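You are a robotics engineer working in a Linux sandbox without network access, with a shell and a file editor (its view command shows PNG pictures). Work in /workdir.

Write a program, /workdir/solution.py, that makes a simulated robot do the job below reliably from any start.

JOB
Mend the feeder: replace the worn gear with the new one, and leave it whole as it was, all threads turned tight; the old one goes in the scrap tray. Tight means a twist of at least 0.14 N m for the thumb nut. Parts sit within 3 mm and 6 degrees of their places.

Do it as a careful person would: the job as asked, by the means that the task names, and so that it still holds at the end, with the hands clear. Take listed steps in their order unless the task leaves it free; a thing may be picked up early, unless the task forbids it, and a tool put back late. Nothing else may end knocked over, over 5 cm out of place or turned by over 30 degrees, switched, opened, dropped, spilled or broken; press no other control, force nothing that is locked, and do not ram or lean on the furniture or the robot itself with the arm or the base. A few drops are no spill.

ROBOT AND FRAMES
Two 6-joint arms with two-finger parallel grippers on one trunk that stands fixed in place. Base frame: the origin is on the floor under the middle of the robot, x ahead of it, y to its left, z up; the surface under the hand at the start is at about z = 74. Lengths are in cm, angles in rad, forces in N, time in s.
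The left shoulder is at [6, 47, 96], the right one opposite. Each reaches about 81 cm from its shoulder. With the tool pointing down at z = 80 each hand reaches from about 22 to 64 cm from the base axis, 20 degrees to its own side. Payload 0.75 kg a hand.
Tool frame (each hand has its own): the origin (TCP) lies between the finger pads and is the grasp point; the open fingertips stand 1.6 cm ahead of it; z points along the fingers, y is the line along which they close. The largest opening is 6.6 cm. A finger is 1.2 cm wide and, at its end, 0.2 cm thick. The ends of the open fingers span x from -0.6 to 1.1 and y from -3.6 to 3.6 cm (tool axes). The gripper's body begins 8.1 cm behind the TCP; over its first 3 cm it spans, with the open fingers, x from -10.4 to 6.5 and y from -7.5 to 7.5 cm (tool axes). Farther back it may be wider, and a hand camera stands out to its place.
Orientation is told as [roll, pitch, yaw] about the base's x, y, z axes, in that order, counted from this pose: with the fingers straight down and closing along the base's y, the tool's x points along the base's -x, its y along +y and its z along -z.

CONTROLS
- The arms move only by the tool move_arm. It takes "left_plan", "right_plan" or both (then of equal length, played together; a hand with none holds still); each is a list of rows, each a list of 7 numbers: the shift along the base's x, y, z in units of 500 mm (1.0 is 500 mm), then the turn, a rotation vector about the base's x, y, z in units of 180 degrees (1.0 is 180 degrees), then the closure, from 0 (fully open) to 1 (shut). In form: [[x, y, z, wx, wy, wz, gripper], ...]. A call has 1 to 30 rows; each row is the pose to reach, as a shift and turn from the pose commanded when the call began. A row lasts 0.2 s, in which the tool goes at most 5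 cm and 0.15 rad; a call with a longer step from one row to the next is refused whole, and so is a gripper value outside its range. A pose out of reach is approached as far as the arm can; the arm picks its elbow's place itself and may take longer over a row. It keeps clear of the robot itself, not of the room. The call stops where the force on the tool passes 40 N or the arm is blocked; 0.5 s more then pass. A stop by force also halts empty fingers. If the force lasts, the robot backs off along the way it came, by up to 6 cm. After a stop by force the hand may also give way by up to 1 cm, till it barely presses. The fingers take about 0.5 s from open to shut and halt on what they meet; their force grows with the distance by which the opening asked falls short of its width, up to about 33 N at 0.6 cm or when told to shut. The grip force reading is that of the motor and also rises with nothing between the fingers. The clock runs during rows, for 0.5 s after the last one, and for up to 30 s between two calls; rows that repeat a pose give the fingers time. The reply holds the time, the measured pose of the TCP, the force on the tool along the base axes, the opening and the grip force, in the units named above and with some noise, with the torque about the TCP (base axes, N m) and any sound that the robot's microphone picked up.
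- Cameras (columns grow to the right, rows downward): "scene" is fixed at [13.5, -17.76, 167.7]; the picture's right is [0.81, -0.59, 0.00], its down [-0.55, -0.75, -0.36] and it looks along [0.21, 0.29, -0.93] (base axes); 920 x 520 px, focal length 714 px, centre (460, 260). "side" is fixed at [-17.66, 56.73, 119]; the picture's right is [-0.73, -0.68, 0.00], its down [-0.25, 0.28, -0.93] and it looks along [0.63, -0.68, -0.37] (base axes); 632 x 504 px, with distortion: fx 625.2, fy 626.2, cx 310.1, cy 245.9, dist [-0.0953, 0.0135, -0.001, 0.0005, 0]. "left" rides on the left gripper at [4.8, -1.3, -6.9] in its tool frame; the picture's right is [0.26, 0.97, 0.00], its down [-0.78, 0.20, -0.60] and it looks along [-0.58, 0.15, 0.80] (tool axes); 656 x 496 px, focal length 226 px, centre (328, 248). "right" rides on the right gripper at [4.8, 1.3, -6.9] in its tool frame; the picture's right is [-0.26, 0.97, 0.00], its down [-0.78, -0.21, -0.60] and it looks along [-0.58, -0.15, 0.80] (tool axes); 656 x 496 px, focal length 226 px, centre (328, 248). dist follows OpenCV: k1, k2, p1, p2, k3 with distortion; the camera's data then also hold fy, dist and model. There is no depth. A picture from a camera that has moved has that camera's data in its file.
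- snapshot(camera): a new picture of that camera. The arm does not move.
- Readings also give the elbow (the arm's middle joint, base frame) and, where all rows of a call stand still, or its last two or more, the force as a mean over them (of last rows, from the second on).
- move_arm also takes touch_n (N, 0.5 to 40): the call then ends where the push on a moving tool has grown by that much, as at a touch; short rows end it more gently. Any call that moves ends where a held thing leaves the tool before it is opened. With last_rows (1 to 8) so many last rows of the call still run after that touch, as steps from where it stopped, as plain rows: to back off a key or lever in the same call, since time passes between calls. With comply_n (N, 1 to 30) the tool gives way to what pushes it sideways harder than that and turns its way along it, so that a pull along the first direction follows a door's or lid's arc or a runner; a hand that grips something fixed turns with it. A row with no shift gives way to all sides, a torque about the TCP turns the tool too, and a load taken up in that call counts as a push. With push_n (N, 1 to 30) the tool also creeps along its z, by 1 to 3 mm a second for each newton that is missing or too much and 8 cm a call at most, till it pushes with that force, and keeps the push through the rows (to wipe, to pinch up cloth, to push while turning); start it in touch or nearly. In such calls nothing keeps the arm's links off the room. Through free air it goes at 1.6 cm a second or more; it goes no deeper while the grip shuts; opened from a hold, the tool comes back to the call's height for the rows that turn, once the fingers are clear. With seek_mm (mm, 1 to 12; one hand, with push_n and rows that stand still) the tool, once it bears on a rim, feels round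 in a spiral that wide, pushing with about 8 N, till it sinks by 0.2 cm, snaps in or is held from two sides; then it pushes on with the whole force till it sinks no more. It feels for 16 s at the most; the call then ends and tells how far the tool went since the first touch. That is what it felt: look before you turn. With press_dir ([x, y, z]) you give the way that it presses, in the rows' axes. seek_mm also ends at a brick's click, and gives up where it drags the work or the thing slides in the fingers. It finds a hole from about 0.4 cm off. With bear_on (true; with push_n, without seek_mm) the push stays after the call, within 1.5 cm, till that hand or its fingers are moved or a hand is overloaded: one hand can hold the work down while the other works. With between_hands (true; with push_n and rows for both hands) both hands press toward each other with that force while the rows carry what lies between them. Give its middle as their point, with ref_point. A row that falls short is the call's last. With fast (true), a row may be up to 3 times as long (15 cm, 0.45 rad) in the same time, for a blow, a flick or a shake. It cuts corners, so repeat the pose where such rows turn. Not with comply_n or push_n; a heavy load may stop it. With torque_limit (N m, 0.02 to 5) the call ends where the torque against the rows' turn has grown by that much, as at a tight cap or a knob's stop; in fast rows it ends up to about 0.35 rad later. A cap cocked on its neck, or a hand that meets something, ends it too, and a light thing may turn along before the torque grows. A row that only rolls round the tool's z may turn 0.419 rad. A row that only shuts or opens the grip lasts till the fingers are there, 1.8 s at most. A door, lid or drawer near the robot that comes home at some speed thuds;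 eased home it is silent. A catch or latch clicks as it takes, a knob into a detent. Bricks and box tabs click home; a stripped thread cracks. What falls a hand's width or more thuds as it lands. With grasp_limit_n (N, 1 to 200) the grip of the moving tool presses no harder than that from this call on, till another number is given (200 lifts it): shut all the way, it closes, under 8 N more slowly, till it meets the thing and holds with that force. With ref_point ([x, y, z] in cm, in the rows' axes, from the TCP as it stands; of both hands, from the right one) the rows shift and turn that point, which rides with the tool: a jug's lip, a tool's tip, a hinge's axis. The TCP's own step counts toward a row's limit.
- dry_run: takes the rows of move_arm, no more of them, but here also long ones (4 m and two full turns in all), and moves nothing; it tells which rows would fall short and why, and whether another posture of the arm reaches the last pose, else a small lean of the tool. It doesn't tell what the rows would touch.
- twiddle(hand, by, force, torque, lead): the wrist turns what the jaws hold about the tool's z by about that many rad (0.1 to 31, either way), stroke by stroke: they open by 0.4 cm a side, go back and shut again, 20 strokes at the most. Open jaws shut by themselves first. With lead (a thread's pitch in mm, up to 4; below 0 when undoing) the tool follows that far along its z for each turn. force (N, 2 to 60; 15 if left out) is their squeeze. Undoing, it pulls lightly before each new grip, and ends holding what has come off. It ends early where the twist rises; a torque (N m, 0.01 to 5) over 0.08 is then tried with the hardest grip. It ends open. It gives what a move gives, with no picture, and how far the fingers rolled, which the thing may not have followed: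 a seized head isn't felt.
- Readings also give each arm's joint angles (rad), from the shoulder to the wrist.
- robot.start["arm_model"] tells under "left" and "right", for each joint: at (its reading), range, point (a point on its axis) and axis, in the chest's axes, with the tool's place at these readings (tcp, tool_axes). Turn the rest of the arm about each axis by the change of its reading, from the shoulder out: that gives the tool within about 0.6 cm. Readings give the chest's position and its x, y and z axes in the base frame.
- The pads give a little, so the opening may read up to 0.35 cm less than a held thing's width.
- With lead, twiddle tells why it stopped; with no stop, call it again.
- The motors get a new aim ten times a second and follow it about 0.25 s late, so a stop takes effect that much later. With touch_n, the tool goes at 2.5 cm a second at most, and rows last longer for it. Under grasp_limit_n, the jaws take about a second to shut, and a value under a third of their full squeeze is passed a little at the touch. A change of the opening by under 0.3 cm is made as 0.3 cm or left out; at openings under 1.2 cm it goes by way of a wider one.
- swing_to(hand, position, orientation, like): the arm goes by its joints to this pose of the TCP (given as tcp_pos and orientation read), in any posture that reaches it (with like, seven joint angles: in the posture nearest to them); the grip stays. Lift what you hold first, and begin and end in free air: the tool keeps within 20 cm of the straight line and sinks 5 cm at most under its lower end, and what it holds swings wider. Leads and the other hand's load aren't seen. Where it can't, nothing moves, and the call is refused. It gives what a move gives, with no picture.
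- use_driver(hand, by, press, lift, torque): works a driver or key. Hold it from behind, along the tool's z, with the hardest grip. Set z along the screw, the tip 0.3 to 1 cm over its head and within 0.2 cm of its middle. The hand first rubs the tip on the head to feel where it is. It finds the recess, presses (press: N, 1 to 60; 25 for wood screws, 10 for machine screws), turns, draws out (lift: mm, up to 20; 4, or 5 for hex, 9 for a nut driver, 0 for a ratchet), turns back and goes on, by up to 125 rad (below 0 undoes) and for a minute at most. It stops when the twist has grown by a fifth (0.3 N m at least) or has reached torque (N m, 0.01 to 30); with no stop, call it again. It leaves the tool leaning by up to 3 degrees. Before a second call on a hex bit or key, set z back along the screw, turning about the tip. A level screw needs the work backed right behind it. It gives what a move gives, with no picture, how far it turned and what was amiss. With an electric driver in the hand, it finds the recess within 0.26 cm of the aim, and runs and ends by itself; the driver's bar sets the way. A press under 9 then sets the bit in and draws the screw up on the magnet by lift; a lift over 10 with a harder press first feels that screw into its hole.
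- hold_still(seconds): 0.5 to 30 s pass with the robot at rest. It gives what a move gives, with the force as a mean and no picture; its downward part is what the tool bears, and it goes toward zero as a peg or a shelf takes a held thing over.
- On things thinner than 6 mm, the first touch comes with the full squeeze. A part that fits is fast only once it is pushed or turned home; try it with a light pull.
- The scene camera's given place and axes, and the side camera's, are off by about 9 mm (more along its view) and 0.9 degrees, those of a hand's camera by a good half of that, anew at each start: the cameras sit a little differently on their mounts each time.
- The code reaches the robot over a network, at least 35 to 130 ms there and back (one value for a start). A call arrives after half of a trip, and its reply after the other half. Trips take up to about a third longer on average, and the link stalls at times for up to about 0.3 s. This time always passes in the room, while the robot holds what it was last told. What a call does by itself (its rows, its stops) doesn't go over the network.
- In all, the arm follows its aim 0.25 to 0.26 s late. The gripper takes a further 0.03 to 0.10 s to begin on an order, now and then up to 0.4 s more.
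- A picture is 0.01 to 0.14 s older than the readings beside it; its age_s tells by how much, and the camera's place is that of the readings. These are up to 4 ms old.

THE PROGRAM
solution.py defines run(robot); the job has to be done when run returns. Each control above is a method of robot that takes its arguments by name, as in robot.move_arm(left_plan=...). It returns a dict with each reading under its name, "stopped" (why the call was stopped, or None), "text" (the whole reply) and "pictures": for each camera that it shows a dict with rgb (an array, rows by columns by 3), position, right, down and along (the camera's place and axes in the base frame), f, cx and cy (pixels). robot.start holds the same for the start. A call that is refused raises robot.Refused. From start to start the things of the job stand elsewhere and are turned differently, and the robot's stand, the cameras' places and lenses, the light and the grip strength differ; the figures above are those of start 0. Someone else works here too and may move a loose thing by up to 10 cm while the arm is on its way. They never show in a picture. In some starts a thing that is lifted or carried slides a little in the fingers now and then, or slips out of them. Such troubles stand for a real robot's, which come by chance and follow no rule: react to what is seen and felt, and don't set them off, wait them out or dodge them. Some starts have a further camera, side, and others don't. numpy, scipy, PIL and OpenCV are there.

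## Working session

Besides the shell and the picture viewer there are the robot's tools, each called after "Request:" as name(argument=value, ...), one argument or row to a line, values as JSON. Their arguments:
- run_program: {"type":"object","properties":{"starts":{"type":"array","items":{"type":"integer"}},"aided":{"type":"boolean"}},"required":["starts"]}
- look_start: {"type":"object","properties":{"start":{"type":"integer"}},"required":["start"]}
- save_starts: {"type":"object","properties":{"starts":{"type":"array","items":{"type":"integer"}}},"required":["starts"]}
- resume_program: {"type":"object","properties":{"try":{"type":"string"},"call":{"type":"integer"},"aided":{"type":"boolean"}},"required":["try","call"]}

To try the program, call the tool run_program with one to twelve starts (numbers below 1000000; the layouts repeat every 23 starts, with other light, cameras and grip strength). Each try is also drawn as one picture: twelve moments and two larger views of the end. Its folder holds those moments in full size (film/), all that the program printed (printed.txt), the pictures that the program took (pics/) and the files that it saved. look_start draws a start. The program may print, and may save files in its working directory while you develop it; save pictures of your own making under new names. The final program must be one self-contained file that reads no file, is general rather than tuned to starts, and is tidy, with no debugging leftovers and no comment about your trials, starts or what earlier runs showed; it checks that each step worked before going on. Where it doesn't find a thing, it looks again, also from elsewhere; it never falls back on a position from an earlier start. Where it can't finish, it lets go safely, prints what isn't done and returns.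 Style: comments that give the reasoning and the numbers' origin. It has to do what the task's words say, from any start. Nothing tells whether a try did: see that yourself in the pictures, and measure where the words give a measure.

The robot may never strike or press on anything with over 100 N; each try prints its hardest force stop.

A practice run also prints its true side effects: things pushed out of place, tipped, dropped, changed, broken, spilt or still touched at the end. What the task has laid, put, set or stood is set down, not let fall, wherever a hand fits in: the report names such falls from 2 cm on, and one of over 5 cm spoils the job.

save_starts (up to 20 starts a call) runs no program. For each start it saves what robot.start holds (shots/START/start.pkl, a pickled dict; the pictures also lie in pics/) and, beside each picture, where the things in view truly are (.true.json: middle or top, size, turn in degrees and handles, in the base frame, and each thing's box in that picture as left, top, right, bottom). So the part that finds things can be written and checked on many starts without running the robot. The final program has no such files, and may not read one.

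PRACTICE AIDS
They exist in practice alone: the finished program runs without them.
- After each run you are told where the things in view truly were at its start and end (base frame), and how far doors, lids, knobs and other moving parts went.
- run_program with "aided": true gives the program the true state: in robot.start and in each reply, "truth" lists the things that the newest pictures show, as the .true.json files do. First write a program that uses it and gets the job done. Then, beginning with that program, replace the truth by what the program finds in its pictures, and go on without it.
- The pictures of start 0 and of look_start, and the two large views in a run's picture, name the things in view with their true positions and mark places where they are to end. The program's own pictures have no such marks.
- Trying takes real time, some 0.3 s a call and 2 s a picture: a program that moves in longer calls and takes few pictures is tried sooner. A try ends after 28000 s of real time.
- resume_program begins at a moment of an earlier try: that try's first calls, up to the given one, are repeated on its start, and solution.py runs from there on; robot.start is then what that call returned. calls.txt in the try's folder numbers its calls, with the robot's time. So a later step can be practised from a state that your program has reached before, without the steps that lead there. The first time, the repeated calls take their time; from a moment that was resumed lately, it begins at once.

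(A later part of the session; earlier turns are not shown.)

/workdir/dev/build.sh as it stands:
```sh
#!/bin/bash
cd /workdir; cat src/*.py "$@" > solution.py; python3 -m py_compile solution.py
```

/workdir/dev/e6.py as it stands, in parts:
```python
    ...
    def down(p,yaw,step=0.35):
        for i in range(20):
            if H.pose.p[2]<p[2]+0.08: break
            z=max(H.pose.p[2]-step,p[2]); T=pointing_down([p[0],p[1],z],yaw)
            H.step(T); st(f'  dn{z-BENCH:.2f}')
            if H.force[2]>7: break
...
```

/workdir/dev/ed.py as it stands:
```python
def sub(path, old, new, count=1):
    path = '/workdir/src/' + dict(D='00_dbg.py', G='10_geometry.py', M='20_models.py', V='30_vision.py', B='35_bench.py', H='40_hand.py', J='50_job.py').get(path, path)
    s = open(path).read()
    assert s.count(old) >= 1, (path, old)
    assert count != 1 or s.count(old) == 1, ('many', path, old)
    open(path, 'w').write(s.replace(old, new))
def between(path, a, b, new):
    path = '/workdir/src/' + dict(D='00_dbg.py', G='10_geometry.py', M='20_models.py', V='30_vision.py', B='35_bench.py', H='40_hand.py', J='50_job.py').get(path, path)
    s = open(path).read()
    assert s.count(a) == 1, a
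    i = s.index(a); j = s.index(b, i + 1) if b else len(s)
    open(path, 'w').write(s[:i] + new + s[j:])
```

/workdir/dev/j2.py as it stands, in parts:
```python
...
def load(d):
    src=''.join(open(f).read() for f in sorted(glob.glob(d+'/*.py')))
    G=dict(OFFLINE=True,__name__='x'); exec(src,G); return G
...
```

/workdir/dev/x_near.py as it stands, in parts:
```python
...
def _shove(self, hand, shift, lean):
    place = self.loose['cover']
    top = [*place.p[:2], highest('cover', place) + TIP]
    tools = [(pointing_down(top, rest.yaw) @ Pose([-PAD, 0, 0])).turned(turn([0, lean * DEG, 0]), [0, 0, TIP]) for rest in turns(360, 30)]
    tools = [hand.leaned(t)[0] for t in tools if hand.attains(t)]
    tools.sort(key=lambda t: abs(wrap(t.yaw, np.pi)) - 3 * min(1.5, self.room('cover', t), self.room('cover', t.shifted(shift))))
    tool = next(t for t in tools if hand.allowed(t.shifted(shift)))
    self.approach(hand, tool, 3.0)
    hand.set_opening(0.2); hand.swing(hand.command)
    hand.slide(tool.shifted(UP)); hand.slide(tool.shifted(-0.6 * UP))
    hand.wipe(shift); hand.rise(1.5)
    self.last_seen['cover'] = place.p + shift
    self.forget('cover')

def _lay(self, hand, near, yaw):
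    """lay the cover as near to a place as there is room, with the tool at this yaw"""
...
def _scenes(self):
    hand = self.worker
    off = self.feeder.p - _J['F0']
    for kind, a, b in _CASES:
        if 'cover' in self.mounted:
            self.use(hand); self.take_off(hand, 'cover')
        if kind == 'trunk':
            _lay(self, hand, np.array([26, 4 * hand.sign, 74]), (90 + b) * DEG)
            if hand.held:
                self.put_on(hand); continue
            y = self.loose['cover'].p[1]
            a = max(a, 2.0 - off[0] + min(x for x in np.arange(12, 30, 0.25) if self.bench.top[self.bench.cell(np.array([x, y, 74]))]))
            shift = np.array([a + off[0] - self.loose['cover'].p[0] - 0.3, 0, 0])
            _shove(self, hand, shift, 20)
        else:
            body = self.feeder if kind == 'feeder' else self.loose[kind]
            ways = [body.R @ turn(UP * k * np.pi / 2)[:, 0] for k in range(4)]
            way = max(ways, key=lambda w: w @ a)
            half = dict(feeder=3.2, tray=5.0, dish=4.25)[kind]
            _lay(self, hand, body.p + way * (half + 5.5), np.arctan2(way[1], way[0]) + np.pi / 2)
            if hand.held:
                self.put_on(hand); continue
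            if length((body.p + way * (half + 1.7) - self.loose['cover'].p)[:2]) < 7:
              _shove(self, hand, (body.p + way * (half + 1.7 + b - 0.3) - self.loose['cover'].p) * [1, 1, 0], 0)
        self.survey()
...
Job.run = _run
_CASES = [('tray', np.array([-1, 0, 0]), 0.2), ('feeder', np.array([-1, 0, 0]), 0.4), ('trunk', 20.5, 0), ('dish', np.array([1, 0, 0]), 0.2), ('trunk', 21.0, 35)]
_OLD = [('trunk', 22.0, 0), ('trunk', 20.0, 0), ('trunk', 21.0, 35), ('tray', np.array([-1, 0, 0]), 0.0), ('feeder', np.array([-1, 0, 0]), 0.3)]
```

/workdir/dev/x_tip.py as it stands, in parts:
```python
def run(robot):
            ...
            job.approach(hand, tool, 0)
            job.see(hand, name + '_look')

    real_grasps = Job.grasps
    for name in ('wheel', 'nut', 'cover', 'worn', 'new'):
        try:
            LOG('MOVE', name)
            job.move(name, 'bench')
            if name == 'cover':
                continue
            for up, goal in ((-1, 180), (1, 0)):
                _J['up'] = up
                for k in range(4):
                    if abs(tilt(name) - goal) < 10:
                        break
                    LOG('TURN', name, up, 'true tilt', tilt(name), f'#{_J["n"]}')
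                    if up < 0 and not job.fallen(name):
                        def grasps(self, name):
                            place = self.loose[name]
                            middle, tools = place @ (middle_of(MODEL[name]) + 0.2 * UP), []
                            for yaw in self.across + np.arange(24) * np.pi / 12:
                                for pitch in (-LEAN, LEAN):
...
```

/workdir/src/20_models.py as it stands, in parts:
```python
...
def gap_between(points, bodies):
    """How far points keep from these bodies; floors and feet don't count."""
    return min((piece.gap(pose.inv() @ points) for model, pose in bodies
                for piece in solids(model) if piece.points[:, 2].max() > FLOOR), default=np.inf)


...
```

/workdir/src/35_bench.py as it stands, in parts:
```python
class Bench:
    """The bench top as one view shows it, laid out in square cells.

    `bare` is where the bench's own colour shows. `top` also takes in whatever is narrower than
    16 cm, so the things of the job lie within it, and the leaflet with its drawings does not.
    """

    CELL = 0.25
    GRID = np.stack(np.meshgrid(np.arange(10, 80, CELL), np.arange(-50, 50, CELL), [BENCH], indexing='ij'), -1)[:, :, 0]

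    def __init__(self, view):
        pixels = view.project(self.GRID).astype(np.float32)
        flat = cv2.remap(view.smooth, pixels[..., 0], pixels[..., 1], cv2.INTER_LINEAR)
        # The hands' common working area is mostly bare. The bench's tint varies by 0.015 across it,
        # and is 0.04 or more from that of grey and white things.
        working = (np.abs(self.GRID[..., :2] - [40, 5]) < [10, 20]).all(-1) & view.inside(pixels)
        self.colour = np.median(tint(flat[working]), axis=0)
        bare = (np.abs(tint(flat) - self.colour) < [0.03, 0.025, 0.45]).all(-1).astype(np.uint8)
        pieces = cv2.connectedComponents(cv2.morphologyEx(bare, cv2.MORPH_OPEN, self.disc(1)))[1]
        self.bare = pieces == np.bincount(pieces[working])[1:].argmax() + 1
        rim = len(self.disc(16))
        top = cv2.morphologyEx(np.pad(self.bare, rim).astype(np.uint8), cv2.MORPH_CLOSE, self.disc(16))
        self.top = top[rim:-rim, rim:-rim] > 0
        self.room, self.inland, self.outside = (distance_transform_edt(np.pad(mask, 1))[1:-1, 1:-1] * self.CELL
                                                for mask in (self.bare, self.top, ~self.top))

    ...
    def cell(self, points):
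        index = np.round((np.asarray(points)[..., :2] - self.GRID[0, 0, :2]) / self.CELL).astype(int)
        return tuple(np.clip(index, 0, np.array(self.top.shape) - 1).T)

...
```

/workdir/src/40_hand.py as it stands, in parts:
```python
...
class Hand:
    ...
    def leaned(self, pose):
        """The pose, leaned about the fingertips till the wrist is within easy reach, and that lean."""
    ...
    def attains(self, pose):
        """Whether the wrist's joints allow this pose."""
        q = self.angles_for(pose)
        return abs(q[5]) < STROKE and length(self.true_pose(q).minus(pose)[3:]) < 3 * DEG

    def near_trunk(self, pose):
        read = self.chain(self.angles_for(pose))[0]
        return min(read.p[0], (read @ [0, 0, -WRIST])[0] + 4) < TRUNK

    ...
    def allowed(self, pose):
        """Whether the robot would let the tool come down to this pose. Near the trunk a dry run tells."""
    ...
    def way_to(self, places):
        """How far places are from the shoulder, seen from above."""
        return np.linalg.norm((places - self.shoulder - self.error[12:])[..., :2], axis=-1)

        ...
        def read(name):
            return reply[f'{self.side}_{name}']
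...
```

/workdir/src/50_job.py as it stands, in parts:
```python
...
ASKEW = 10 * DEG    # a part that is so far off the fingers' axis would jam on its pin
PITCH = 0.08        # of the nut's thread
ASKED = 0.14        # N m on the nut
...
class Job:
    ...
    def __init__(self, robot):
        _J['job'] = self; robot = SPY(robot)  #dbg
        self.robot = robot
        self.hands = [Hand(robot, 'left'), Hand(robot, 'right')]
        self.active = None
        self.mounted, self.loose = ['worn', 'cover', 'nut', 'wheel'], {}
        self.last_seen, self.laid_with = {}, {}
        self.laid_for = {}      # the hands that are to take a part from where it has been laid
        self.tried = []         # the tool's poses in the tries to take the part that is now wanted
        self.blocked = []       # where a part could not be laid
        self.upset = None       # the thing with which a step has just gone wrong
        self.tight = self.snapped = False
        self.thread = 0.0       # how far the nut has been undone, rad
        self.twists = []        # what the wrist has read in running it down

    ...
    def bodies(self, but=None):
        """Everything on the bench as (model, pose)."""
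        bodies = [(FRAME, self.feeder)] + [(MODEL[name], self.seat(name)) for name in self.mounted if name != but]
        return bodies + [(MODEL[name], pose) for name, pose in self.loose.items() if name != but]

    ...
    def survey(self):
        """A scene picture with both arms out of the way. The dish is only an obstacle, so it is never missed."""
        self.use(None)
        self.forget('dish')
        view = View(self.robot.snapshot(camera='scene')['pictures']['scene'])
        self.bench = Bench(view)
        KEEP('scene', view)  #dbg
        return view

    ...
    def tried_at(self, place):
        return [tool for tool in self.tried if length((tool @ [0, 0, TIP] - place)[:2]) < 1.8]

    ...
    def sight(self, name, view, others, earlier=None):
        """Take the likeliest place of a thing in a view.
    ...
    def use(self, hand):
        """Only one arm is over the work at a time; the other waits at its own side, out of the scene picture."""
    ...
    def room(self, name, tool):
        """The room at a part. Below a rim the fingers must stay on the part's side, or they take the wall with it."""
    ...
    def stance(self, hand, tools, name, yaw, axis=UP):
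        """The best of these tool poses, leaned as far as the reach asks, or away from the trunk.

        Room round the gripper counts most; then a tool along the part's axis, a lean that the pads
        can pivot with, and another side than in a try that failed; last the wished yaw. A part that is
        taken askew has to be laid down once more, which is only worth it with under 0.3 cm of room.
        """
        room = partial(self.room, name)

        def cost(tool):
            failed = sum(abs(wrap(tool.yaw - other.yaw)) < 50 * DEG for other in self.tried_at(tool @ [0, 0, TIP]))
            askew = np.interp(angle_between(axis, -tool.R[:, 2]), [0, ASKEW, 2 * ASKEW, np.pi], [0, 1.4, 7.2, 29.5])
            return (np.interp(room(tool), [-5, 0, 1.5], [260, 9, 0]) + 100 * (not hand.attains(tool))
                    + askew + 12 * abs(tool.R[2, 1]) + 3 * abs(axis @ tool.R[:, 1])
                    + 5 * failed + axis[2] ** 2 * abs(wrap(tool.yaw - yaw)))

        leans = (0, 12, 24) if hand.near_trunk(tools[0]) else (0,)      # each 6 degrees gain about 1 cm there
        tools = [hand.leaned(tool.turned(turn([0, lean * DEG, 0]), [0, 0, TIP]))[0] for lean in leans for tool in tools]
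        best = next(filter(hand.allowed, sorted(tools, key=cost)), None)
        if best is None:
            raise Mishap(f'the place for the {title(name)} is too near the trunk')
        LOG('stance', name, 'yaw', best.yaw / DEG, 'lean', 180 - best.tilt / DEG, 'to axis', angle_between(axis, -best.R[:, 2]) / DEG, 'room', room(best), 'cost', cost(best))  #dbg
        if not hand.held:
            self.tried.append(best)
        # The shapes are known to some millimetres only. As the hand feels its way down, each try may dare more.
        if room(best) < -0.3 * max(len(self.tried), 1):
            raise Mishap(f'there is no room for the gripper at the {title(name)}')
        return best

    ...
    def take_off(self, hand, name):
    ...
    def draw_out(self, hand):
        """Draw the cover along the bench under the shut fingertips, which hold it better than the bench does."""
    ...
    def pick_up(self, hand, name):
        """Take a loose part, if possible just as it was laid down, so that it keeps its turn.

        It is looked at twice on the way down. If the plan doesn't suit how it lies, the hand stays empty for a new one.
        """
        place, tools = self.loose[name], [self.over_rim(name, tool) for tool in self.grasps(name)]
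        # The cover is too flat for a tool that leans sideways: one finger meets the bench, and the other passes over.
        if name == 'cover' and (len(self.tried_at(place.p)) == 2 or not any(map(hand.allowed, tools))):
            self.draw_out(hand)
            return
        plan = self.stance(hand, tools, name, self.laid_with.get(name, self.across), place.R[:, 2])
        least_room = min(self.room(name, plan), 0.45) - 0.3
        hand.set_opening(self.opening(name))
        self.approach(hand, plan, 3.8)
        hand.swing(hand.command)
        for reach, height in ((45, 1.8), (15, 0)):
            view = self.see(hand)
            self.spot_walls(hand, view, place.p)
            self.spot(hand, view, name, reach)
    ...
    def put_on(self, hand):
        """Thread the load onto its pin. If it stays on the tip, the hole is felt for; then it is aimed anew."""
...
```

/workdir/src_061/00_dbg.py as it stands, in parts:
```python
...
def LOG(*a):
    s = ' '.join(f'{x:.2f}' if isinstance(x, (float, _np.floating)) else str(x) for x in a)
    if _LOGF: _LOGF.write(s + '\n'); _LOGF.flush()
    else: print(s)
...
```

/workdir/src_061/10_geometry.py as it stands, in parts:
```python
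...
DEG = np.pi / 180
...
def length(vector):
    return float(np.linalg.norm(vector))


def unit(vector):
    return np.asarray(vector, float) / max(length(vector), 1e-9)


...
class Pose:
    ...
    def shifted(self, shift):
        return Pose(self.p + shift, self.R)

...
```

View /workdir/v/r069.png

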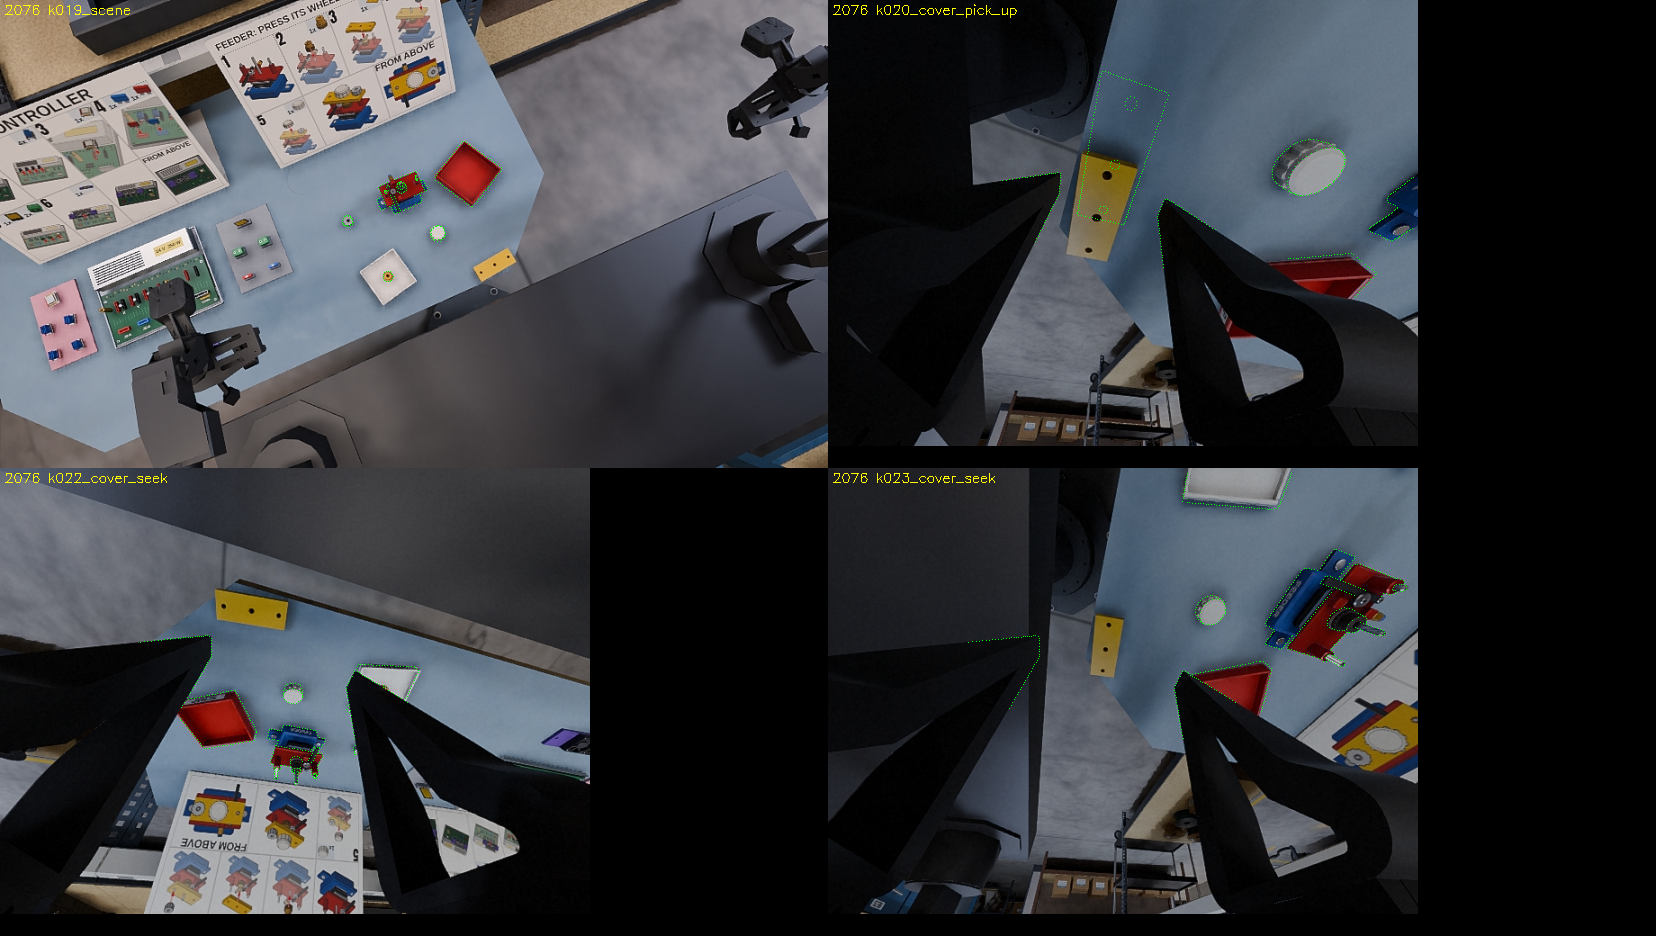

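```bash
cd /workdir/dev; cat > e66.py <<'E'
from ed import *
sub('B', '''    16 cm, so the things of the job lie within it, and the leaflet with its drawings does not.
''', '''    16 cm, so the things of the job lie within it, and the leaflet with its drawings does not.
    A part that has got to the very rim would leave a gap there, which an `earlier` bench fills.
''')
sub('B', 'def __init__(self, view):', 'def __init__(self, view, earlier=None):')
sub('B', '''        self.top = top[rim:-rim, rim:-rim] > 0
''', '''        self.top = (top[rim:-rim, rim:-rim] > 0) | (earlier.top if earlier else False)
''')
sub('J', '''        self.bench = Bench(view)
''', '''        self.bench = Bench(view, self.first_bench)
''')
sub('J', '''        self.active = None
        self.mounted''', '''        self.active = self.first_bench = None
        self.mounted''')
E
python3 e66.py; cd ..; python3 - <<'E'
s=open('dev/x_near.py').read()
s=s.replace("""        if 'cover' in self.mounted:
            self.use(hand); self.take_off(hand, 'cover')
""","""        if 'cover' in self.mounted:
            if 'dish' not in self.loose:
                self.sight('dish', self.first_view, self.bodies())
            self.use(hand); self.take_off(hand, 'cover')
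""")
open('dev/x_near.py','w').write(s)
E
dev/build.sh dev/x_near.py
```

```text
(no output)
```

Request:
run_program(
  starts=[2076,2080],
  aided=true,
)

```text
start 2076: the program ran to its end; ended at 837 s after 750 calls; force stops 0; side effects: none; picture: runs/070_start2076/film.png
truly, at the start (base frame, cm): new gear middle [31.1, 19.7, 75.4], turned -78.0 degrees; feeder cover middle [46.0, 10.0, 81.6], turned -90.0 degrees; thumb nut middle [46.0, 6.7, 82.7], turned -90.0 degrees; feed wheel middle [46.0, 10.0, 83.2], turned -90.0 degrees; worn gear middle [46.0, 10.0, 80.0], turned -90.0 degrees; scrap tray top [44.4, -4.7, 74.4], turned -63.0 degrees; spares dish middle [31.1, 19.7, 74.6], turned -78.0 degrees; scrap tray middle [44.4, -4.7, 75.1], turned -63.0 degrees; blue fuse middle [42.5, 40.2, 75.8], turned -90.0 degrees; terminal block middle [48.0, 40.2, 75.8], turned -90.0 degrees; red fuse middle [42.5, 45.8, 75.8], turned -90.0 degrees; module stand middle [48.0, 43.0, 74.7], turned -90.0 degrees; terminal block middle [48.0, 45.8, 75.8], turned -90.0 degrees; memory card middle [53.5, 43.0, 76.2], turned -90.0 degrees
truly, at the end (base frame, cm): new gear middle [30.9, 19.6, 75.4], turned -78.0 degrees; feeder cover middle [46.0, 10.0, 81.6], turned -90.0 degrees; thumb nut middle [45.3, 22.4, 74.7], turned 179.0 degrees; feed wheel middle [35.2, 6.7, 74.8], turned -179.0 degrees; worn gear middle [46.0, 10.0, 80.0], turned -90.0 degrees; scrap tray top [44.4, -4.7, 74.4], turned -63.0 degrees; scrap tray middle [44.4, -4.7, 75.1], turned -63.0 degrees; spares dish middle [30.9, 19.6, 74.6], turned -78.0 degrees; feeder leaflet middle [71.9, 10.8, 87.3], turned -89.0 degrees; terminal block middle [48.0, 40.2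, 75.8], turned -90.0 degrees; blue fuse middle [42.5, 40.2, 75.8], turned -90.0 degrees; module stand middle [48.0, 43.0, 74.7], turned -90.0 degrees; memory card middle [53.5, 43.0, 76.2], turned -90.0 degrees; terminal block middle [48.0, 45.8, 75.8], turned -90.0 degrees; red fuse middle [42.5, 45.8, 75.8], turned -90.0 degrees
CASE tray [-1  0  0] 0.2 ([33.7, -5.1, 74.4], -61.0, 0)
RESULT True 49
CASE feeder [-1  0  0] 0.4 ([40.2, 17.5, 74.4], 90.0, 0)
RESULT True 54
CASE trunk 24.15498132339671 0 ([25.0, 4.3, 74.4], 90.0, 0)
RESULT True 61
CASE dish [1 0 0] 0.2 ([38.2, 20.8, 74.4], 103.0, 0)
RESULT True 55
CASE trunk 24.15498132339671 35 ([25.2, 4.3, 74.4], -56.0, 0)
RESULT True 58

start 2080: the program ran to its end; ended at 865 s after 762 calls; force stops 1, the hardest at 40 N; side effects: none; picture: runs/070_start2080/film.png
truly, at the start (base frame, cm): new gear middle [32.7, 9.4, 75.4], turned -90.0 degrees; feeder cover middle [41.0, 0.0, 81.6], turned -90.0 degrees; thumb nut middle [41.0, -3.3, 82.7], turned -90.0 degrees; feed wheel middle [41.0, 0.0, 83.2], turned -90.0 degrees; worn gear middle [41.0, 0.0, 80.0], turned -90.0 degrees; scrap tray top [33.9, -18.2, 74.4], turned -60.0 degrees; scrap tray middle [33.9, -18.2, 75.1], turned -60.0 degrees; spares dish middle [32.7, 9.4, 74.6], turned -90.0 degrees; blue fuse middle [37.5, 30.2, 75.8], turned -90.0 degrees; terminal block middle [43.0, 30.2, 75.8], turned -90.0 degrees; red fuse middle [37.5, 35.8, 75.8], turned -90.0 degrees; feeder leaflet middle [63.1, -2.3, 87.3], turned -99.0 degrees; module stand middle [43.0, 33.0, 74.7], turned -90.0 degrees; memory card middle [48.5, 33.0, 76.2], turned -90.0 degrees
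truly, at the end (base frame, cm): new gear middle [32.7, 9.4, 75.4], turned -90.0 degrees; feeder cover middle [41.0, 0.0, 81.6], turned 90.0 degrees; thumb nut middle [18.7, -10.1, 74.7], turned 162.0 degrees; feed wheel middle [29.3, -3.2, 74.8], turned -91.0 degrees; worn gear middle [41.0, 0.0, 80.0], turned -90.0 degrees; scrap tray top [28.6, -21.9, 74.4], turned -29.0 degrees; spares dish middle [32.7, 9.4, 74.6], turned -90.0 degrees; feeder leaflet middle [63.1, -2.3, 87.3], turned -99.0 degrees; fan bridge middle [27.0, 54.0, 74.7], turned -87.0 degrees; red fuse middle [37.5, 35.8, 75.8], turned -90.0 degrees; scrap tray middle [28.6, -21.9, 75.1], turned -29.0 degrees; blue fuse middle [37.5, 30.2, 75.8], turned -90.0 degrees; terminal block middle [43.0, 35.8, 75.8], turned -90.0 degrees; printer controller middle [43.5, 54.0, 76.5], turned -90.0 degrees; terminal block middle [43.0, 30.2, 75.8], turned -90.0 degrees; module stand middle [43.0, 33.0, 74.7], turned -90.0 degrees
CASE tray [-1  0  0] 0.2 ([43.8, -24.0, 74.4], -59.0, 0)
RESULT True 59
CASE trunk 21.185140556922974 0 ([24.1, -10.4, 74.4], -71.0, 0)
Trying again: the fingers have no proper hold of the cover.
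RESULT True 145
CASE trunk 21.185140556922974 35 ([22.5, -10.5, 74.4], -53.0, 0)
RESULT True 104
```

```bash
cd /workdir; cp dev/final_061.py solution.py; sed -n '/^CASE/,$p' runs/070_start2080/log.txt | grep '^CASE\|^RESULT\|^MOVE\|^MISHAP\|^DRAW\|^stance\|^sight cover\|^spot\|^REPLAN\|^wiped\|^NOTE\|^shut' | cut -c1-260; python3 - <<'E'
import pickle,glob
last={}
for f in sorted(glob.glob('/workdir/runs/070_start2080/k*.pkl')):
    d=pickle.load(open(f,'rb'))
    for t in d.get('truth') or []:
        if t['name'] in('thumb nut','scrap tray') and 'centre' in t:
            c=t['centre']
            if t['name'] not in last or max(abs(a-b) for a,b in zip(c,last[t['name']]))>0.3:
                print(f.split('/')[-1],t['name'],c); last[t['name']]=c
E
grep -n "PIC\|^CASE\|^RESULT\|^wiped" runs/070_start2080/log.txt | cut -c1-60 | sed -n 12,70p
```

```text
CASE tray [-1  0  0] 0.20 ([43.8, -24.0, 74.4], -59.0, 0)
MOVE put on cover #198
stance cover yaw 119.14 lean 0.00 to axis 0.00 room 3.17 cost 3.14
spot cover 1.87 tilt 0.00 [  2.14 -24.09  -0.1 ] moved [-0.3  -0.1   0.02]
spot cover 1.90 tilt 0.00 [  2.14 -24.17  -0.13] moved [-0.   -0.09 -0.03]
shut #217 p [  2.06 -23.89  -0.04] off [0.04 0.07] lean [-0.3 -0.7] B 3.1 F [1 1] tw 0.01 w 3.33 q2 1.71 lead [  4 -10  -2  -6   2  11]
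RESULT True 59
shut #270 p [ 0.07 -0.28  7.16] off [ 0.07 -0.03] lean [0.8 0.4] B 3.9 F [6 8] tw 0.07 w 3.33 q2 0.64 lead [  6 -10 -11   2   7   2]
shut #334 p [ 0.03 -0.17  7.49] off [0.04 0.08] lean [0.7 0.4] B -1.0 F [ 8 11] tw -0.08 w 3.33 q2 0.63 lead [  4 -32  -2   0  -2  -1]
spot cover 1.91 tilt 0.00 [ -0.43 -10.77  -0.02] moved [-0.    0.05 -0.02]
wiped #379 p [-18.75 -10.2    0.76] off  lean [18.8 -0.9] B 7.7 F [6 3] tw 0.15 w 0.33 q2 1.75 lead [-284  377 -777 -125  450 -124]
CASE trunk 21.19 0 ([24.1, -10.4, 74.4], -71.0, 0)
MOVE find cover #386
sight cover ['1.06 [-17.2  -10.02]', '1.06 [-17.2  -10.02]', '0.89 [-17.2  -10.02]', '0.89 [-17.2  -10.02]', '0.67 [-16.46 -12.28]']
MOVE put on cover #387
stance cover yaw 108.14 lean 12.00 to axis 12.00 room 0.75 cost 10.35
spot cover 1.78 tilt 0.00 [-17.25 -10.03  -0.1 ] moved [-0.06 -0.01 -0.1 ]
spot cover 1.76 tilt 0.00 [-17.23 -10.    -0.1 ] moved [ 0.02  0.03 -0.  ]
NOTE 414 right stopped in row 1 (right hand): the force on the tool passed its limit at 40 N (the readings are from after the stop); the commanded pose is now the measured one ['stopped in row 1 (right hand): the force on the tool passed its limit at 40 N (the
shut #414 p [-17.03  -9.44   0.8 ] off [0.27 0.32] lean [11.7 -1.4] B 9.0 F [-1 -4] tw 0.02 w 0.53 q2 1.75 lead [0 0 0 0 0 0]
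MISHAP the fingers have no proper hold of the cover #414
MOVE get clear of cover #414
MOVE find cover #419
sight cover ['0.91 [-18.58 -10.25]', '0.91 [-18.58 -10.25]', '0.75 [-18.58 -10.25]', '0.75 [-18.58 -10.25]', '0.56 [-17.49 -13.87]']
MOVE put on cover #422
DRAW [3.01 3.25 0.  ] yaw -30.00 lean 0
spot cover 1.96 tilt 0.00 [-18.57 -10.42  -0.15] moved [ 0.01 -0.16 -0.15]
wiped #450 p [-15.78  -7.4    0.69] off  lean [0.1 0. ] B 6.4 F [-4 -6] tw -0.05 w 0.17 q2 1.72 lead [  23  -86  181    1 -108   25]
MOVE find cover #454
sight cover ['1.05 [-16.05  -7.24]', '0.89 [-16.05  -7.24]', '0.62 [-15.24  -9.81]', '0.55 [-16.99  -4.21]', '0.46 [-15.24  -9.81]']
MOVE put on cover #457
stance cover yaw -72.69 lean 0.00 to axis 0.00 room 0.39 cost 9.52
spot cover 1.89 tilt 0.00 [-16.06  -7.21  -0.05] moved [-0.01  0.03 -0.05]
REPLAN False 0.40 0.09
MOVE put on cover #465
stance cover yaw 107.29 lean 12.00 to axis 12.00 room 0.03 cost 14.69
spot cover 1.82 tilt 0.00 [-16.01  -7.07  -0.03] moved [0.05 0.14 0.02]
spot cover 1.86 tilt 0.00 [-16.    -7.08  -0.03] moved [ 0.01 -0.01  0.01]
shut #493 p [-16.01  -6.72   0.45] off [0.06 0.12] lean [11.7 -0.6] B 9.0 F [ 0 -1] tw -0.13 w 3.33 q2 1.60 lead [ 1  0 -3 -3 -8 -3]
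NOTE 521 right stopped in row 2 (right hand): it sank and bears again, or is held from two sides; the commanded pose is now the measured one ['the right tool went since the first touch: [0.0, -0.02, -0.59]', 'stopped in row 2 (right hand): it sank and bears ag
RESULT True 145
shut #547 p [ 0.05 -0.22  7.42] off [0.06 0.03] lean [0.  0.5] B -0.4 F [0 0] tw -0.07 w 3.33 q2 0.66 lead [ -2 -35  -1  -1  -3   0]
shut #608 p [ 0.06 -0.17  7.4 ] off [0.06 0.08] lean [0.3 0.5] B -1.8 F [ 7 10] tw -0.08 w 3.33 q2 0.64 lead [ -1 -42   1  -2  -7   0]
spot cover 1.90 tilt 0.00 [ -0.39 -10.81  -0.01] moved [ 0.03  0.05 -0.01]
wiped #651 p [-18.73 -10.1    0.76] off  lean [18.7 -1.1] B 7.5 F [6 4] tw 0.15 w 0.30 q2 1.75 lead [-285  376 -777 -125  453 -122]
CASE trunk 21.19 35 ([22.5, -10.5, 74.4], -53.0, 0)
MOVE find cover #658
sight cover ['1.07 [-18.75  -9.99]', '1.07 [-18.75  -9.99]', '0.89 [-18.75  -9.99]', '0.89 [-18.75  -9.99]', '0.63 [-17.03 -12.4 ]']
MOVE put on cover #659
stance cover yaw -54.39 lean 0.00 to axis 0.00 room 2.23 cost 3.13
spot cover 1.92 tilt 0.00 [-18.76 -10.08  -0.09] moved [-0.02 -0.08 -0.09]
REPLAN False 2.22 0.15
MOVE put on cover #667
DRAW [4.2  0.07 0.  ] yaw -30.00 lean 0
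spot cover 1.95 tilt 0.00 [-18.75 -10.08  -0.12] moved [ 0.01 -0.   -0.04]
wiped #694 p [-14.78 -10.01   0.69] off  lean [ 0.2 -0. ] B 8.3 F [-5 -4] tw -0.06 w 0.25 q2 1.80 lead [ 80 -40  86  -3 -63  87]
MOVE find cover #698
sight cover ['1.05 [-15.06  -9.83]', '1.05 [-15.06  -9.83]', '0.89 [-15.06  -9.83]', '0.89 [-15.06  -9.83]', '0.71 [-14.41 -10.75]']
MOVE put on cover #701
stance cover yaw 125.71 lean 0.00 to axis 0.00 room -0.02 cost 9.91
spot cover 1.90 tilt 0.00 [-15.24  -9.84   0.05] moved [-0.18 -0.01  0.05]
spot cover 1.93 tilt 0.00 [-15.21  -9.86   0.01] moved [ 0.02 -0.02 -0.04]
shut #721 p [-15.3   -9.63   0.15] off [0.06 0.02] lean [-0.2 -0.3] B 3.2 F [0 0] tw -0.02 w 3.33 q2 1.81 lead [ 3 -7 -4 -2  1  1]
RESULT True 104
k001_scene.pkl thumb nut [41.0, -3.3, 82.7]
k001_scene.pkl scrap tray [33.9, -18.2, 75.1]
k010_nut_lay_aside.pkl thumb nut [29.7, -8.1, 77.5]
k011_nut_set_down.pkl thumb nut [29.6, -8.3, 74.7]
k033_scene.pkl thumb nut [20.8, -9.5, 74.7]
k033_scene.pkl scrap tray [28.6, -21.9, 75.1]
k037_scene.pkl thumb nut [18.9, -10.0, 74.7]
160:PIC k012_cover_reach_for
167:PIC k013_cover_reach_for
187:PIC k014_cover__lay
202:PIC k015_cover_set_down
210:PIC k016_scene
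211:CASE tray [-1  0  0] 0.20 ([43.8, -24.0, 74.4], -59.0, 0
216:PIC k017_cover_pick_up
229:PIC k018_cover_pick_up
250:PIC k019_cover_put_on
259:PIC k020_cover_put_on
282:PIC k021_cover_off_pin
292:PIC k022_cover_put_on
295:RESULT True 59
300:PIC k023_cover_reach_for
304:PIC k024_cover_reach_for
323:PIC k025_cover_put_on
331:PIC k026_cover_put_on
355:PIC k027_cover_off_pin
364:PIC k028_cover_put_on
369:PIC k029_cover_reach_for
374:PIC k030_cover_reach_for
400:PIC k031_cover__lay
415:PIC k032_cover_set_down
437:wiped #379 p [-18.75 -10.2    0.76] off  lean [18.8 -0.9
442:PIC k033_scene
443:CASE trunk 21.19 0 ([24.1, -10.4, 74.4], -71.0, 0)
445:PIC k034_scene
461:PIC k035_cover_pick_up
475:PIC k036_cover_pick_up
497:PIC k037_scene
514:PIC k038__draw_out
534:wiped #450 p [-15.78  -7.4    0.69] off  lean [0.1 0. ] 
540:PIC k039_scene
551:PIC k040_cover_pick_up
572:PIC k041_cover_pick_up
586:PIC k042_cover_pick_up
607:PIC k043_cover_put_on
613:PIC k044_cover_put_on
635:PIC k045_cover_off_pin
642:PIC k046_cover_off_pin
651:PIC k047_cover_put_on
654:RESULT True 145
657:PIC k048_cover_reach_for
663:PIC k049_cover_reach_for
683:PIC k050_cover_put_on
691:PIC k051_cover_put_on
712:PIC k052_cover_off_pin
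722:PIC k053_cover_put_on
727:PIC k054_cover_reach_for
731:PIC k055_cover_reach_for
756:PIC k056_cover__lay
772:PIC k057_cover_set_down
792:wiped #651 p [-18.73 -10.1    0.76] off  lean [18.7 -1.1
797:PIC k058_scene
798:CASE trunk 21.19 35 ([22.5, -10.5, 74.4], -53.0, 0)
800:PIC k059_scene
811:PIC k060_cover_pick_up
832:PIC k061__draw_out
852:wiped #694 p [-14.78 -10.01   0.69] off  lean [ 0.2 -0. 
```

```bash
cd /workdir/dev; cat > e67.py <<'E'
from ed import *
between('J', '''        # The cover is too flat for a tool''', '''        plan = self.stance(hand, tools, name, self.laid_with''', '''        if name == 'cover':
            tools = [tool for tool in tools if abs(hand.leaned(tool)[0].R[2, 1]) < SIDEWAYS and hand.allowed(tool)]
            if not tools or len(self.tried_at(place.p)) == 2:
                self.draw_out(hand)
                return
''')
sub('J', '''        leans = (0, 12, 24) if hand.near_trunk(tools[0]) else (0,)      # each 6 degrees gain about 1 cm there
''', '''        # Each 6 degrees gain about 1 cm at the trunk. The cover has too little height for that.
        leans = (0, 12, 24) if name != 'cover' and hand.near_trunk(tools[0]) else (0,)
''')
sub('J', '''PITCH = 0.08 ''', '''SIDEWAYS = 8 * DEG  # leaned more to a side, one finger meets the bench while the other passes over the cover
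PITCH = 0.08 ''')
sub('J', '''        It is looked at twice on the way down. If the plan doesn't suit how it lies, the hand stays empty for a new one.
''', '''        It is looked at twice on the way down. If the plan doesn't suit how it lies, the hand stays empty for a new one.
        The cover can only be taken across; where that isn't possible, or has failed twice, it is first drawn out.
''')
E
python3 e67.py; cd ..; python3 - <<'E'
s=open('dev/x_near.py').read()
s=s.replace("""    tools = [hand.leaned(t)[0] for t in tools if hand.attains(t)]
""","""    tools = [hand.leaned(t.shifted(shift))[0].shifted(-shift) for t in tools if hand.attains(t)]
    tools = [hand.leaned(t)[0] for t in tools]
""")
s=s.replace("""            shift = np.array([a + off[0]""","""            if self.loose['cover'].p[0] - off[0] > 32:
                continue
            shift = np.array([a + off[0]""")
s=s.replace("""        else:
            body = self.feeder if""","""        elif kind == 'far':
            grid = Bench.GRID[::4, ::4].reshape(-1, 3)
            way = np.min([h.way_to(grid) for h in self.hands], axis=0)
            ok = (way > a) & (way < a + 1) & (self.bench.room[self.bench.cell(grid)] > 3.5)
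            if not ok.any():
                self.put_on(hand); continue
            goal = min(grid[ok], key=lambda g: hand.way_to(g) - self.bench.room[self.bench.cell(g)])
            out = unit((goal - hand.shoulder) * [1, 1, 0])
            _lay(self, hand, goal - 6 * out, np.arctan2(out[1], out[0]) + np.pi / 2)
            if hand.held:
                self.put_on(hand); continue
            shift = (goal - self.loose['cover'].p) * [1, 1, 0]
            LOG('FAR', goal, shift)
            face = self.loose['cover'] @ list(product(np.linspace(-1.7, 1.7, 4), np.linspace(-4.2, 4.2, 9), [0.5]))
            if length(shift) < 12 and gap_between(np.concatenate([face + k * shift for k in np.linspace(0, 1, 30)]), self.bodies('cover')) > 0:
                _shove(self, hand, shift, 0)
        else:
            body = self.feeder if""")
i=s.index("_CASES = [")
s=s[:i]+"_CASES = [('far', 63.0, 0), ('trunk', 22.5, 15), ('far', 65.0, 0), ('trunk', 21.0, 50)]\n"
open('dev/x_near.py','w').write(s)
E
dev/build.sh dev/x_near.py; awk 'length>120' src/[1-5]*.py | grep -v '#dbg'
```

```text
(no output)
```

Request:
run_program(
  starts=[2074,2078,2075,2072],
  aided=true,
)

```text
start 2074: the program ran to its end; ended at 653 s after 598 calls; force stops 0; side effects: none; picture: runs/071_start2074/film.png
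truly, at the start (base frame, cm): new gear middle [27.4, 14.5, 75.4], turned -111.0 degrees; feeder cover middle [41.0, 0.0, 81.6], turned -90.0 degrees; thumb nut middle [41.0, -3.3, 82.7], turned -90.0 degrees; feed wheel middle [41.0, 0.0, 83.2], turned -90.0 degrees; worn gear middle [41.0, 0.0, 80.0], turned -90.0 degrees; scrap tray top [40.6, -13.6, 74.4], turned -106.0 degrees; spares dish middle [27.4, 14.5, 74.6], turned -111.0 degrees; scrap tray middle [40.6, -13.6, 75.1], turned -106.0 degrees; blue fuse middle [37.5, 30.2, 75.8], turned -90.0 degrees; terminal block middle [43.0, 30.2, 75.8], turned -90.0 degrees; feeder leaflet middle [61.7, -0.4, 87.3], turned -90.0 degrees; red fuse middle [37.5, 35.8, 75.8], turned -90.0 degrees; module stand middle [43.0, 33.0, 74.7], turned -90.0 degrees; memory card middle [48.5, 33.0, 76.2], turned -90.0 degrees; terminal block middle [43.0, 35.8, 75.8], turned -90.0 degrees
truly, at the end (base frame, cm): new gear middle [27.4, 14.5, 75.4], turned -111.0 degrees; feeder cover middle [41.0, 0.0, 81.6], turned -90.0 degrees; thumb nut middle [28.9, 3.0, 74.7], turned 85.0 degrees; feed wheel middle [29.5, -3.4, 74.8], turned -91.0 degrees; worn gear middle [41.0, 0.0, 80.0], turned -90.0 degrees; scrap tray top [40.6, -13.6, 74.4], turned -106.0 degrees; scrap tray middle [40.6, -13.6, 75.1], turned -106.0 degrees; feeder leaflet middle [61.7, -0.4, 87.3], turned -90.0 degrees; spares dish middle [27.4, 14.5, 74.6], turned -111.0 degrees; fan bridge middle [27.0, 54.0, 74.7], turned -87.0 degrees; red fuse middle [37.5, 35.8, 75.8], turned -90.0 degrees; blue fuse middle [37.5, 30.2, 75.8], turned -90.0 degrees; terminal block middle [43.0, 35.8, 75.8], turned -90.0 degrees; printer controller middle [43.5, 54.0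, 76.5], turned -90.0 degrees; terminal block middle [43.0, 30.2, 75.8], turned -90.0 degrees; module stand middle [43.0, 33.0, 74.7], turned -90.0 degrees
CASE trunk 22.5 15 ([23.7, -8.2, 74.4], 104.0, 0)
RESULT True 86
CASE trunk 21.26630508795484 50 ([22.2, -7.0, 74.4], -41.0, 0)
RESULT True 102

start 2078: the program ran to its end; ended at 974 s after 800 calls; force stops 0; side effects: none; picture: runs/071_start2078/film.png
truly, at the start (base frame, cm): new gear middle [30.3, 11.9, 75.4], turned -108.0 degrees; feeder cover middle [41.0, 0.0, 81.6], turned -90.0 degrees; thumb nut middle [41.0, -3.3, 82.7], turned -90.0 degrees; feed wheel middle [41.0, 0.0, 83.2], turned -90.0 degrees; worn gear middle [41.0, 0.0, 80.0], turned -90.0 degrees; scrap tray top [35.7, -16.1, 74.4], turned -76.0 degrees; scrap tray middle [35.7, -16.1, 75.1], turned -76.0 degrees; spares dish middle [30.3, 11.9, 74.6], turned -108.0 degrees; blue fuse middle [37.5, 30.2, 75.8], turned -90.0 degrees; terminal block middle [43.0, 30.2, 75.8], turned -90.0 degrees; red fuse middle [37.5, 35.8, 75.8], turned -90.0 degrees; module stand middle [43.0, 33.0, 74.7], turned -90.0 degrees; terminal block middle [43.0, 35.8, 75.8], turned -90.0 degrees; memory card middle [48.5, 33.0, 76.2], turned -90.0 degrees; feeder leaflet middle [66.6, 1.1, 87.3], turned -89.0 degrees
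truly, at the end (base frame, cm): new gear middle [30.3, 11.9, 75.4], turned -108.0 degrees; feeder cover middle [41.0, 0.0, 81.6], turned -90.0 degrees; thumb nut middle [30.3, -7.7, 74.7], turned 84.0 degrees; feed wheel middle [29.2, -2.5, 74.8], turned -90.0 degrees; worn gear middle [41.0, 0.0, 80.0], turned -90.0 degrees; scrap tray top [35.7, -16.1, 74.4], turned -76.0 degrees; spares dish middle [30.3, 11.9, 74.6], turned -108.0 degrees; scrap tray middle [35.7, -16.1, 75.1], turned -76.0 degrees; feeder leaflet middle [66.6, 1.1, 87.3], turned -89.0 degrees; fan bridge middle [27.0, 54.0, 74.7], turned -87.0 degrees; red fuse middle [37.5, 35.8, 75.8], turned -90.0 degrees; blue fuse middle [37.5, 30.2, 75.8], turned -90.0 degrees; terminal block middle [43.0, 35.8, 75.8], turned -90.0 degrees; printer controller middle [43.5, 54.0, 76.5], turned -90.0 degrees; terminal block middle [43.0, 30.2, 75.8], turned -90.0 degrees; module stand middle [43.0, 33.0, 74.7], turned -90.0 degrees
CASE far 63.0 0 ([52.1, -4.9, 74.4], 129.0, 0)
RESULT True 84
CASE trunk 22.5 15 ([23.3, -10.5, 74.4], 106.0, 0)
RESULT True 82
CASE far 65.0 0 ([52.3, -2.3, 74.4], 131.0, 0)
RESULT True 104
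CASE trunk 21.0 50 ([21.9, 3.7, 74.4], -40.0, 0)
RESULT True 102

start 2075: the program crashed; ended at 530 s after 467 calls; force stops 0; side effects: none; picture: runs/071_start2075/film.png
truly, at the start (base frame, cm): new gear middle [28.0, 16.0, 75.4], turned -65.0 degrees; feeder cover middle [41.0, 5.0, 81.6], turned -90.0 degrees; thumb nut middle [41.0, 1.7, 82.7], turned -90.0 degrees; feed wheel middle [41.0, 5.0, 83.2], turned -90.0 degrees; worn gear middle [41.0, 5.0, 80.0], turned -90.0 degrees; scrap tray top [31.5, 1.2, 74.4], turned -85.0 degrees; scrap tray middle [31.5, 1.2, 75.1], turned -85.0 degrees; spares dish middle [28.0, 16.0, 74.6], turned -65.0 degrees; blue fuse middle [37.5, 35.2, 75.8], turned -90.0 degrees; feeder leaflet middle [64.0, 6.4, 87.3], turned -100.0 degrees; terminal block middle [43.0, 35.2, 75.8], turned -90.0 degrees; red fuse middle [37.5, 40.8, 75.8], turned -90.0 degrees; module stand middle [43.0, 38.0, 74.7], turned -90.0 degrees; terminal block middle [43.0, 40.8, 75.8], turned -90.0 degrees; memory card middle [48.5, 38.0, 76.2], turned -90.0 degrees
truly, at the end (base frame, cm): new gear middle [28.0, 16.0, 75.4], turned -65.0 degrees; feeder cover middle [26.8, -8.8, 74.4], turned -40.0 degrees; thumb nut middle [36.3, 21.9, 74.7], turned -179.0 degrees; feed wheel middle [42.1, 18.6, 74.8], turned -178.0 degrees; worn gear middle [41.0, 5.0, 80.0], turned -90.0 degrees; scrap tray top [31.5, 1.2, 74.4], turned -85.0 degrees; scrap tray middle [31.5, 1.2, 75.1], turned -85.0 degrees; spares dish middle [28.0, 16.0, 74.6], turned -65.0 degrees; feeder leaflet middle [64.1, 6.4, 87.3], turned -100.0 degrees
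CASE far 63.0 0 ([50.2, 0.9, 74.4], 61.0, 0)
RESULT True 96
Traceback (most recent call last):
  File "solution.py", line 2026, in run
    job.run()
    ~~~~~~~^^
  File "solution.py", line 2150, in _run
    _scenes(self)
    ~~~~~~~^^^^^^
  File "solution.py", line 2100, in _scenes
    _shove(self, hand, shift, 20)
    ~~~~~~^^^^^^^^^^^^^^^^^^^^^^^
  File "solution.py", line 2063, in _shove
    tool = next(t for t in tools if hand.allowed(t.shifted(shift)))
StopIteration

start 2072: the program ran to its end; ended at 843 s after 739 calls; force stops 0; side effects: none; picture: runs/071_start2072/film.png
truly, at the start (base frame, cm): new gear middle [33.4, 24.8, 75.4], turned -58.0 degrees; feeder cover middle [41.0, 15.0, 81.6], turned -90.0 degrees; thumb nut middle [41.0, 11.7, 82.7], turned -90.0 degrees; feed wheel middle [41.0, 15.0, 83.2], turned -90.0 degrees; worn gear middle [41.0, 15.0, 80.0], turned -90.0 degrees; scrap tray top [34.8, 4.7, 74.4], turned -79.0 degrees; scrap tray middle [34.8, 4.7, 75.1], turned -79.0 degrees; blue fuse middle [37.5, 45.2, 75.8], turned -90.0 degrees; terminal block middle [43.0, 45.2, 75.8], turned -90.0 degrees; red fuse middle [37.5, 50.8, 75.8], turned -90.0 degrees; terminal block middle [43.0, 50.8, 75.8], turned -90.0 degrees; memory card middle [48.5, 48.0, 76.2], turned -90.0 degrees; module stand middle [43.0, 48.0, 74.7], turned -90.0 degrees; spares dish middle [33.4, 24.8, 74.6], turned -58.0 degrees; printer controller middle [43.5, 69.0, 76.5], turned -90.0 degrees; feeder leaflet middle [65.9, 22.3, 87.3], turned -90.0 degrees
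truly, at the end (base frame, cm): new gear middle [33.4, 24.8, 75.4], turned -58.0 degrees; feeder cover middle [41.1, 15.0, 81.6], turned 90.0 degrees; thumb nut middle [28.5, 14.4, 74.7], turned -174.0 degrees; feed wheel middle [42.9, 29.2, 74.8], turned -89.0 degrees; worn gear middle [41.0, 15.0, 80.0], turned -90.0 degrees; scrap tray top [34.8, 4.7, 74.4], turned -79.0 degrees; scrap tray middle [34.8, 4.7, 75.1], turned -79.0 degrees; spares dish middle [33.4, 24.8, 74.6], turned -58.0 degrees; feeder leaflet middle [65.9, 22.3, 87.3], turned -90.0 degrees; terminal block middle [43.0, 45.2, 75.8], turned -90.0 degrees; blue fuse middle [37.5, 45.2, 75.8], turned -90.0 degrees; module stand middle [43.0, 48.0, 74.7], turned -90.0 degrees; memory card middle [48.5, 48.0, 76.2], turned -90.0 degrees; terminal block middle [43.0, 50.8, 75.8], turned -90.0 degrees; red fuse middle [37.5, 50.8, 75.8], turned -90.0 degrees
CASE far 63.0 0 ([48.8, 0.6, 74.4], 47.0, 0)
RESULT True 88
CASE trunk 22.5 15 ([23.5, -0.4, 74.4], -74.0, 0)
RESULT True 81
CASE far 65.0 0 ([47.6, 5.3, 74.4], 44.0, 0)
RESULT True 48
CASE trunk 21.6045925392988 50 ([22.7, -1.0, 74.4], 140.0, 0)
RESULT True 103
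```

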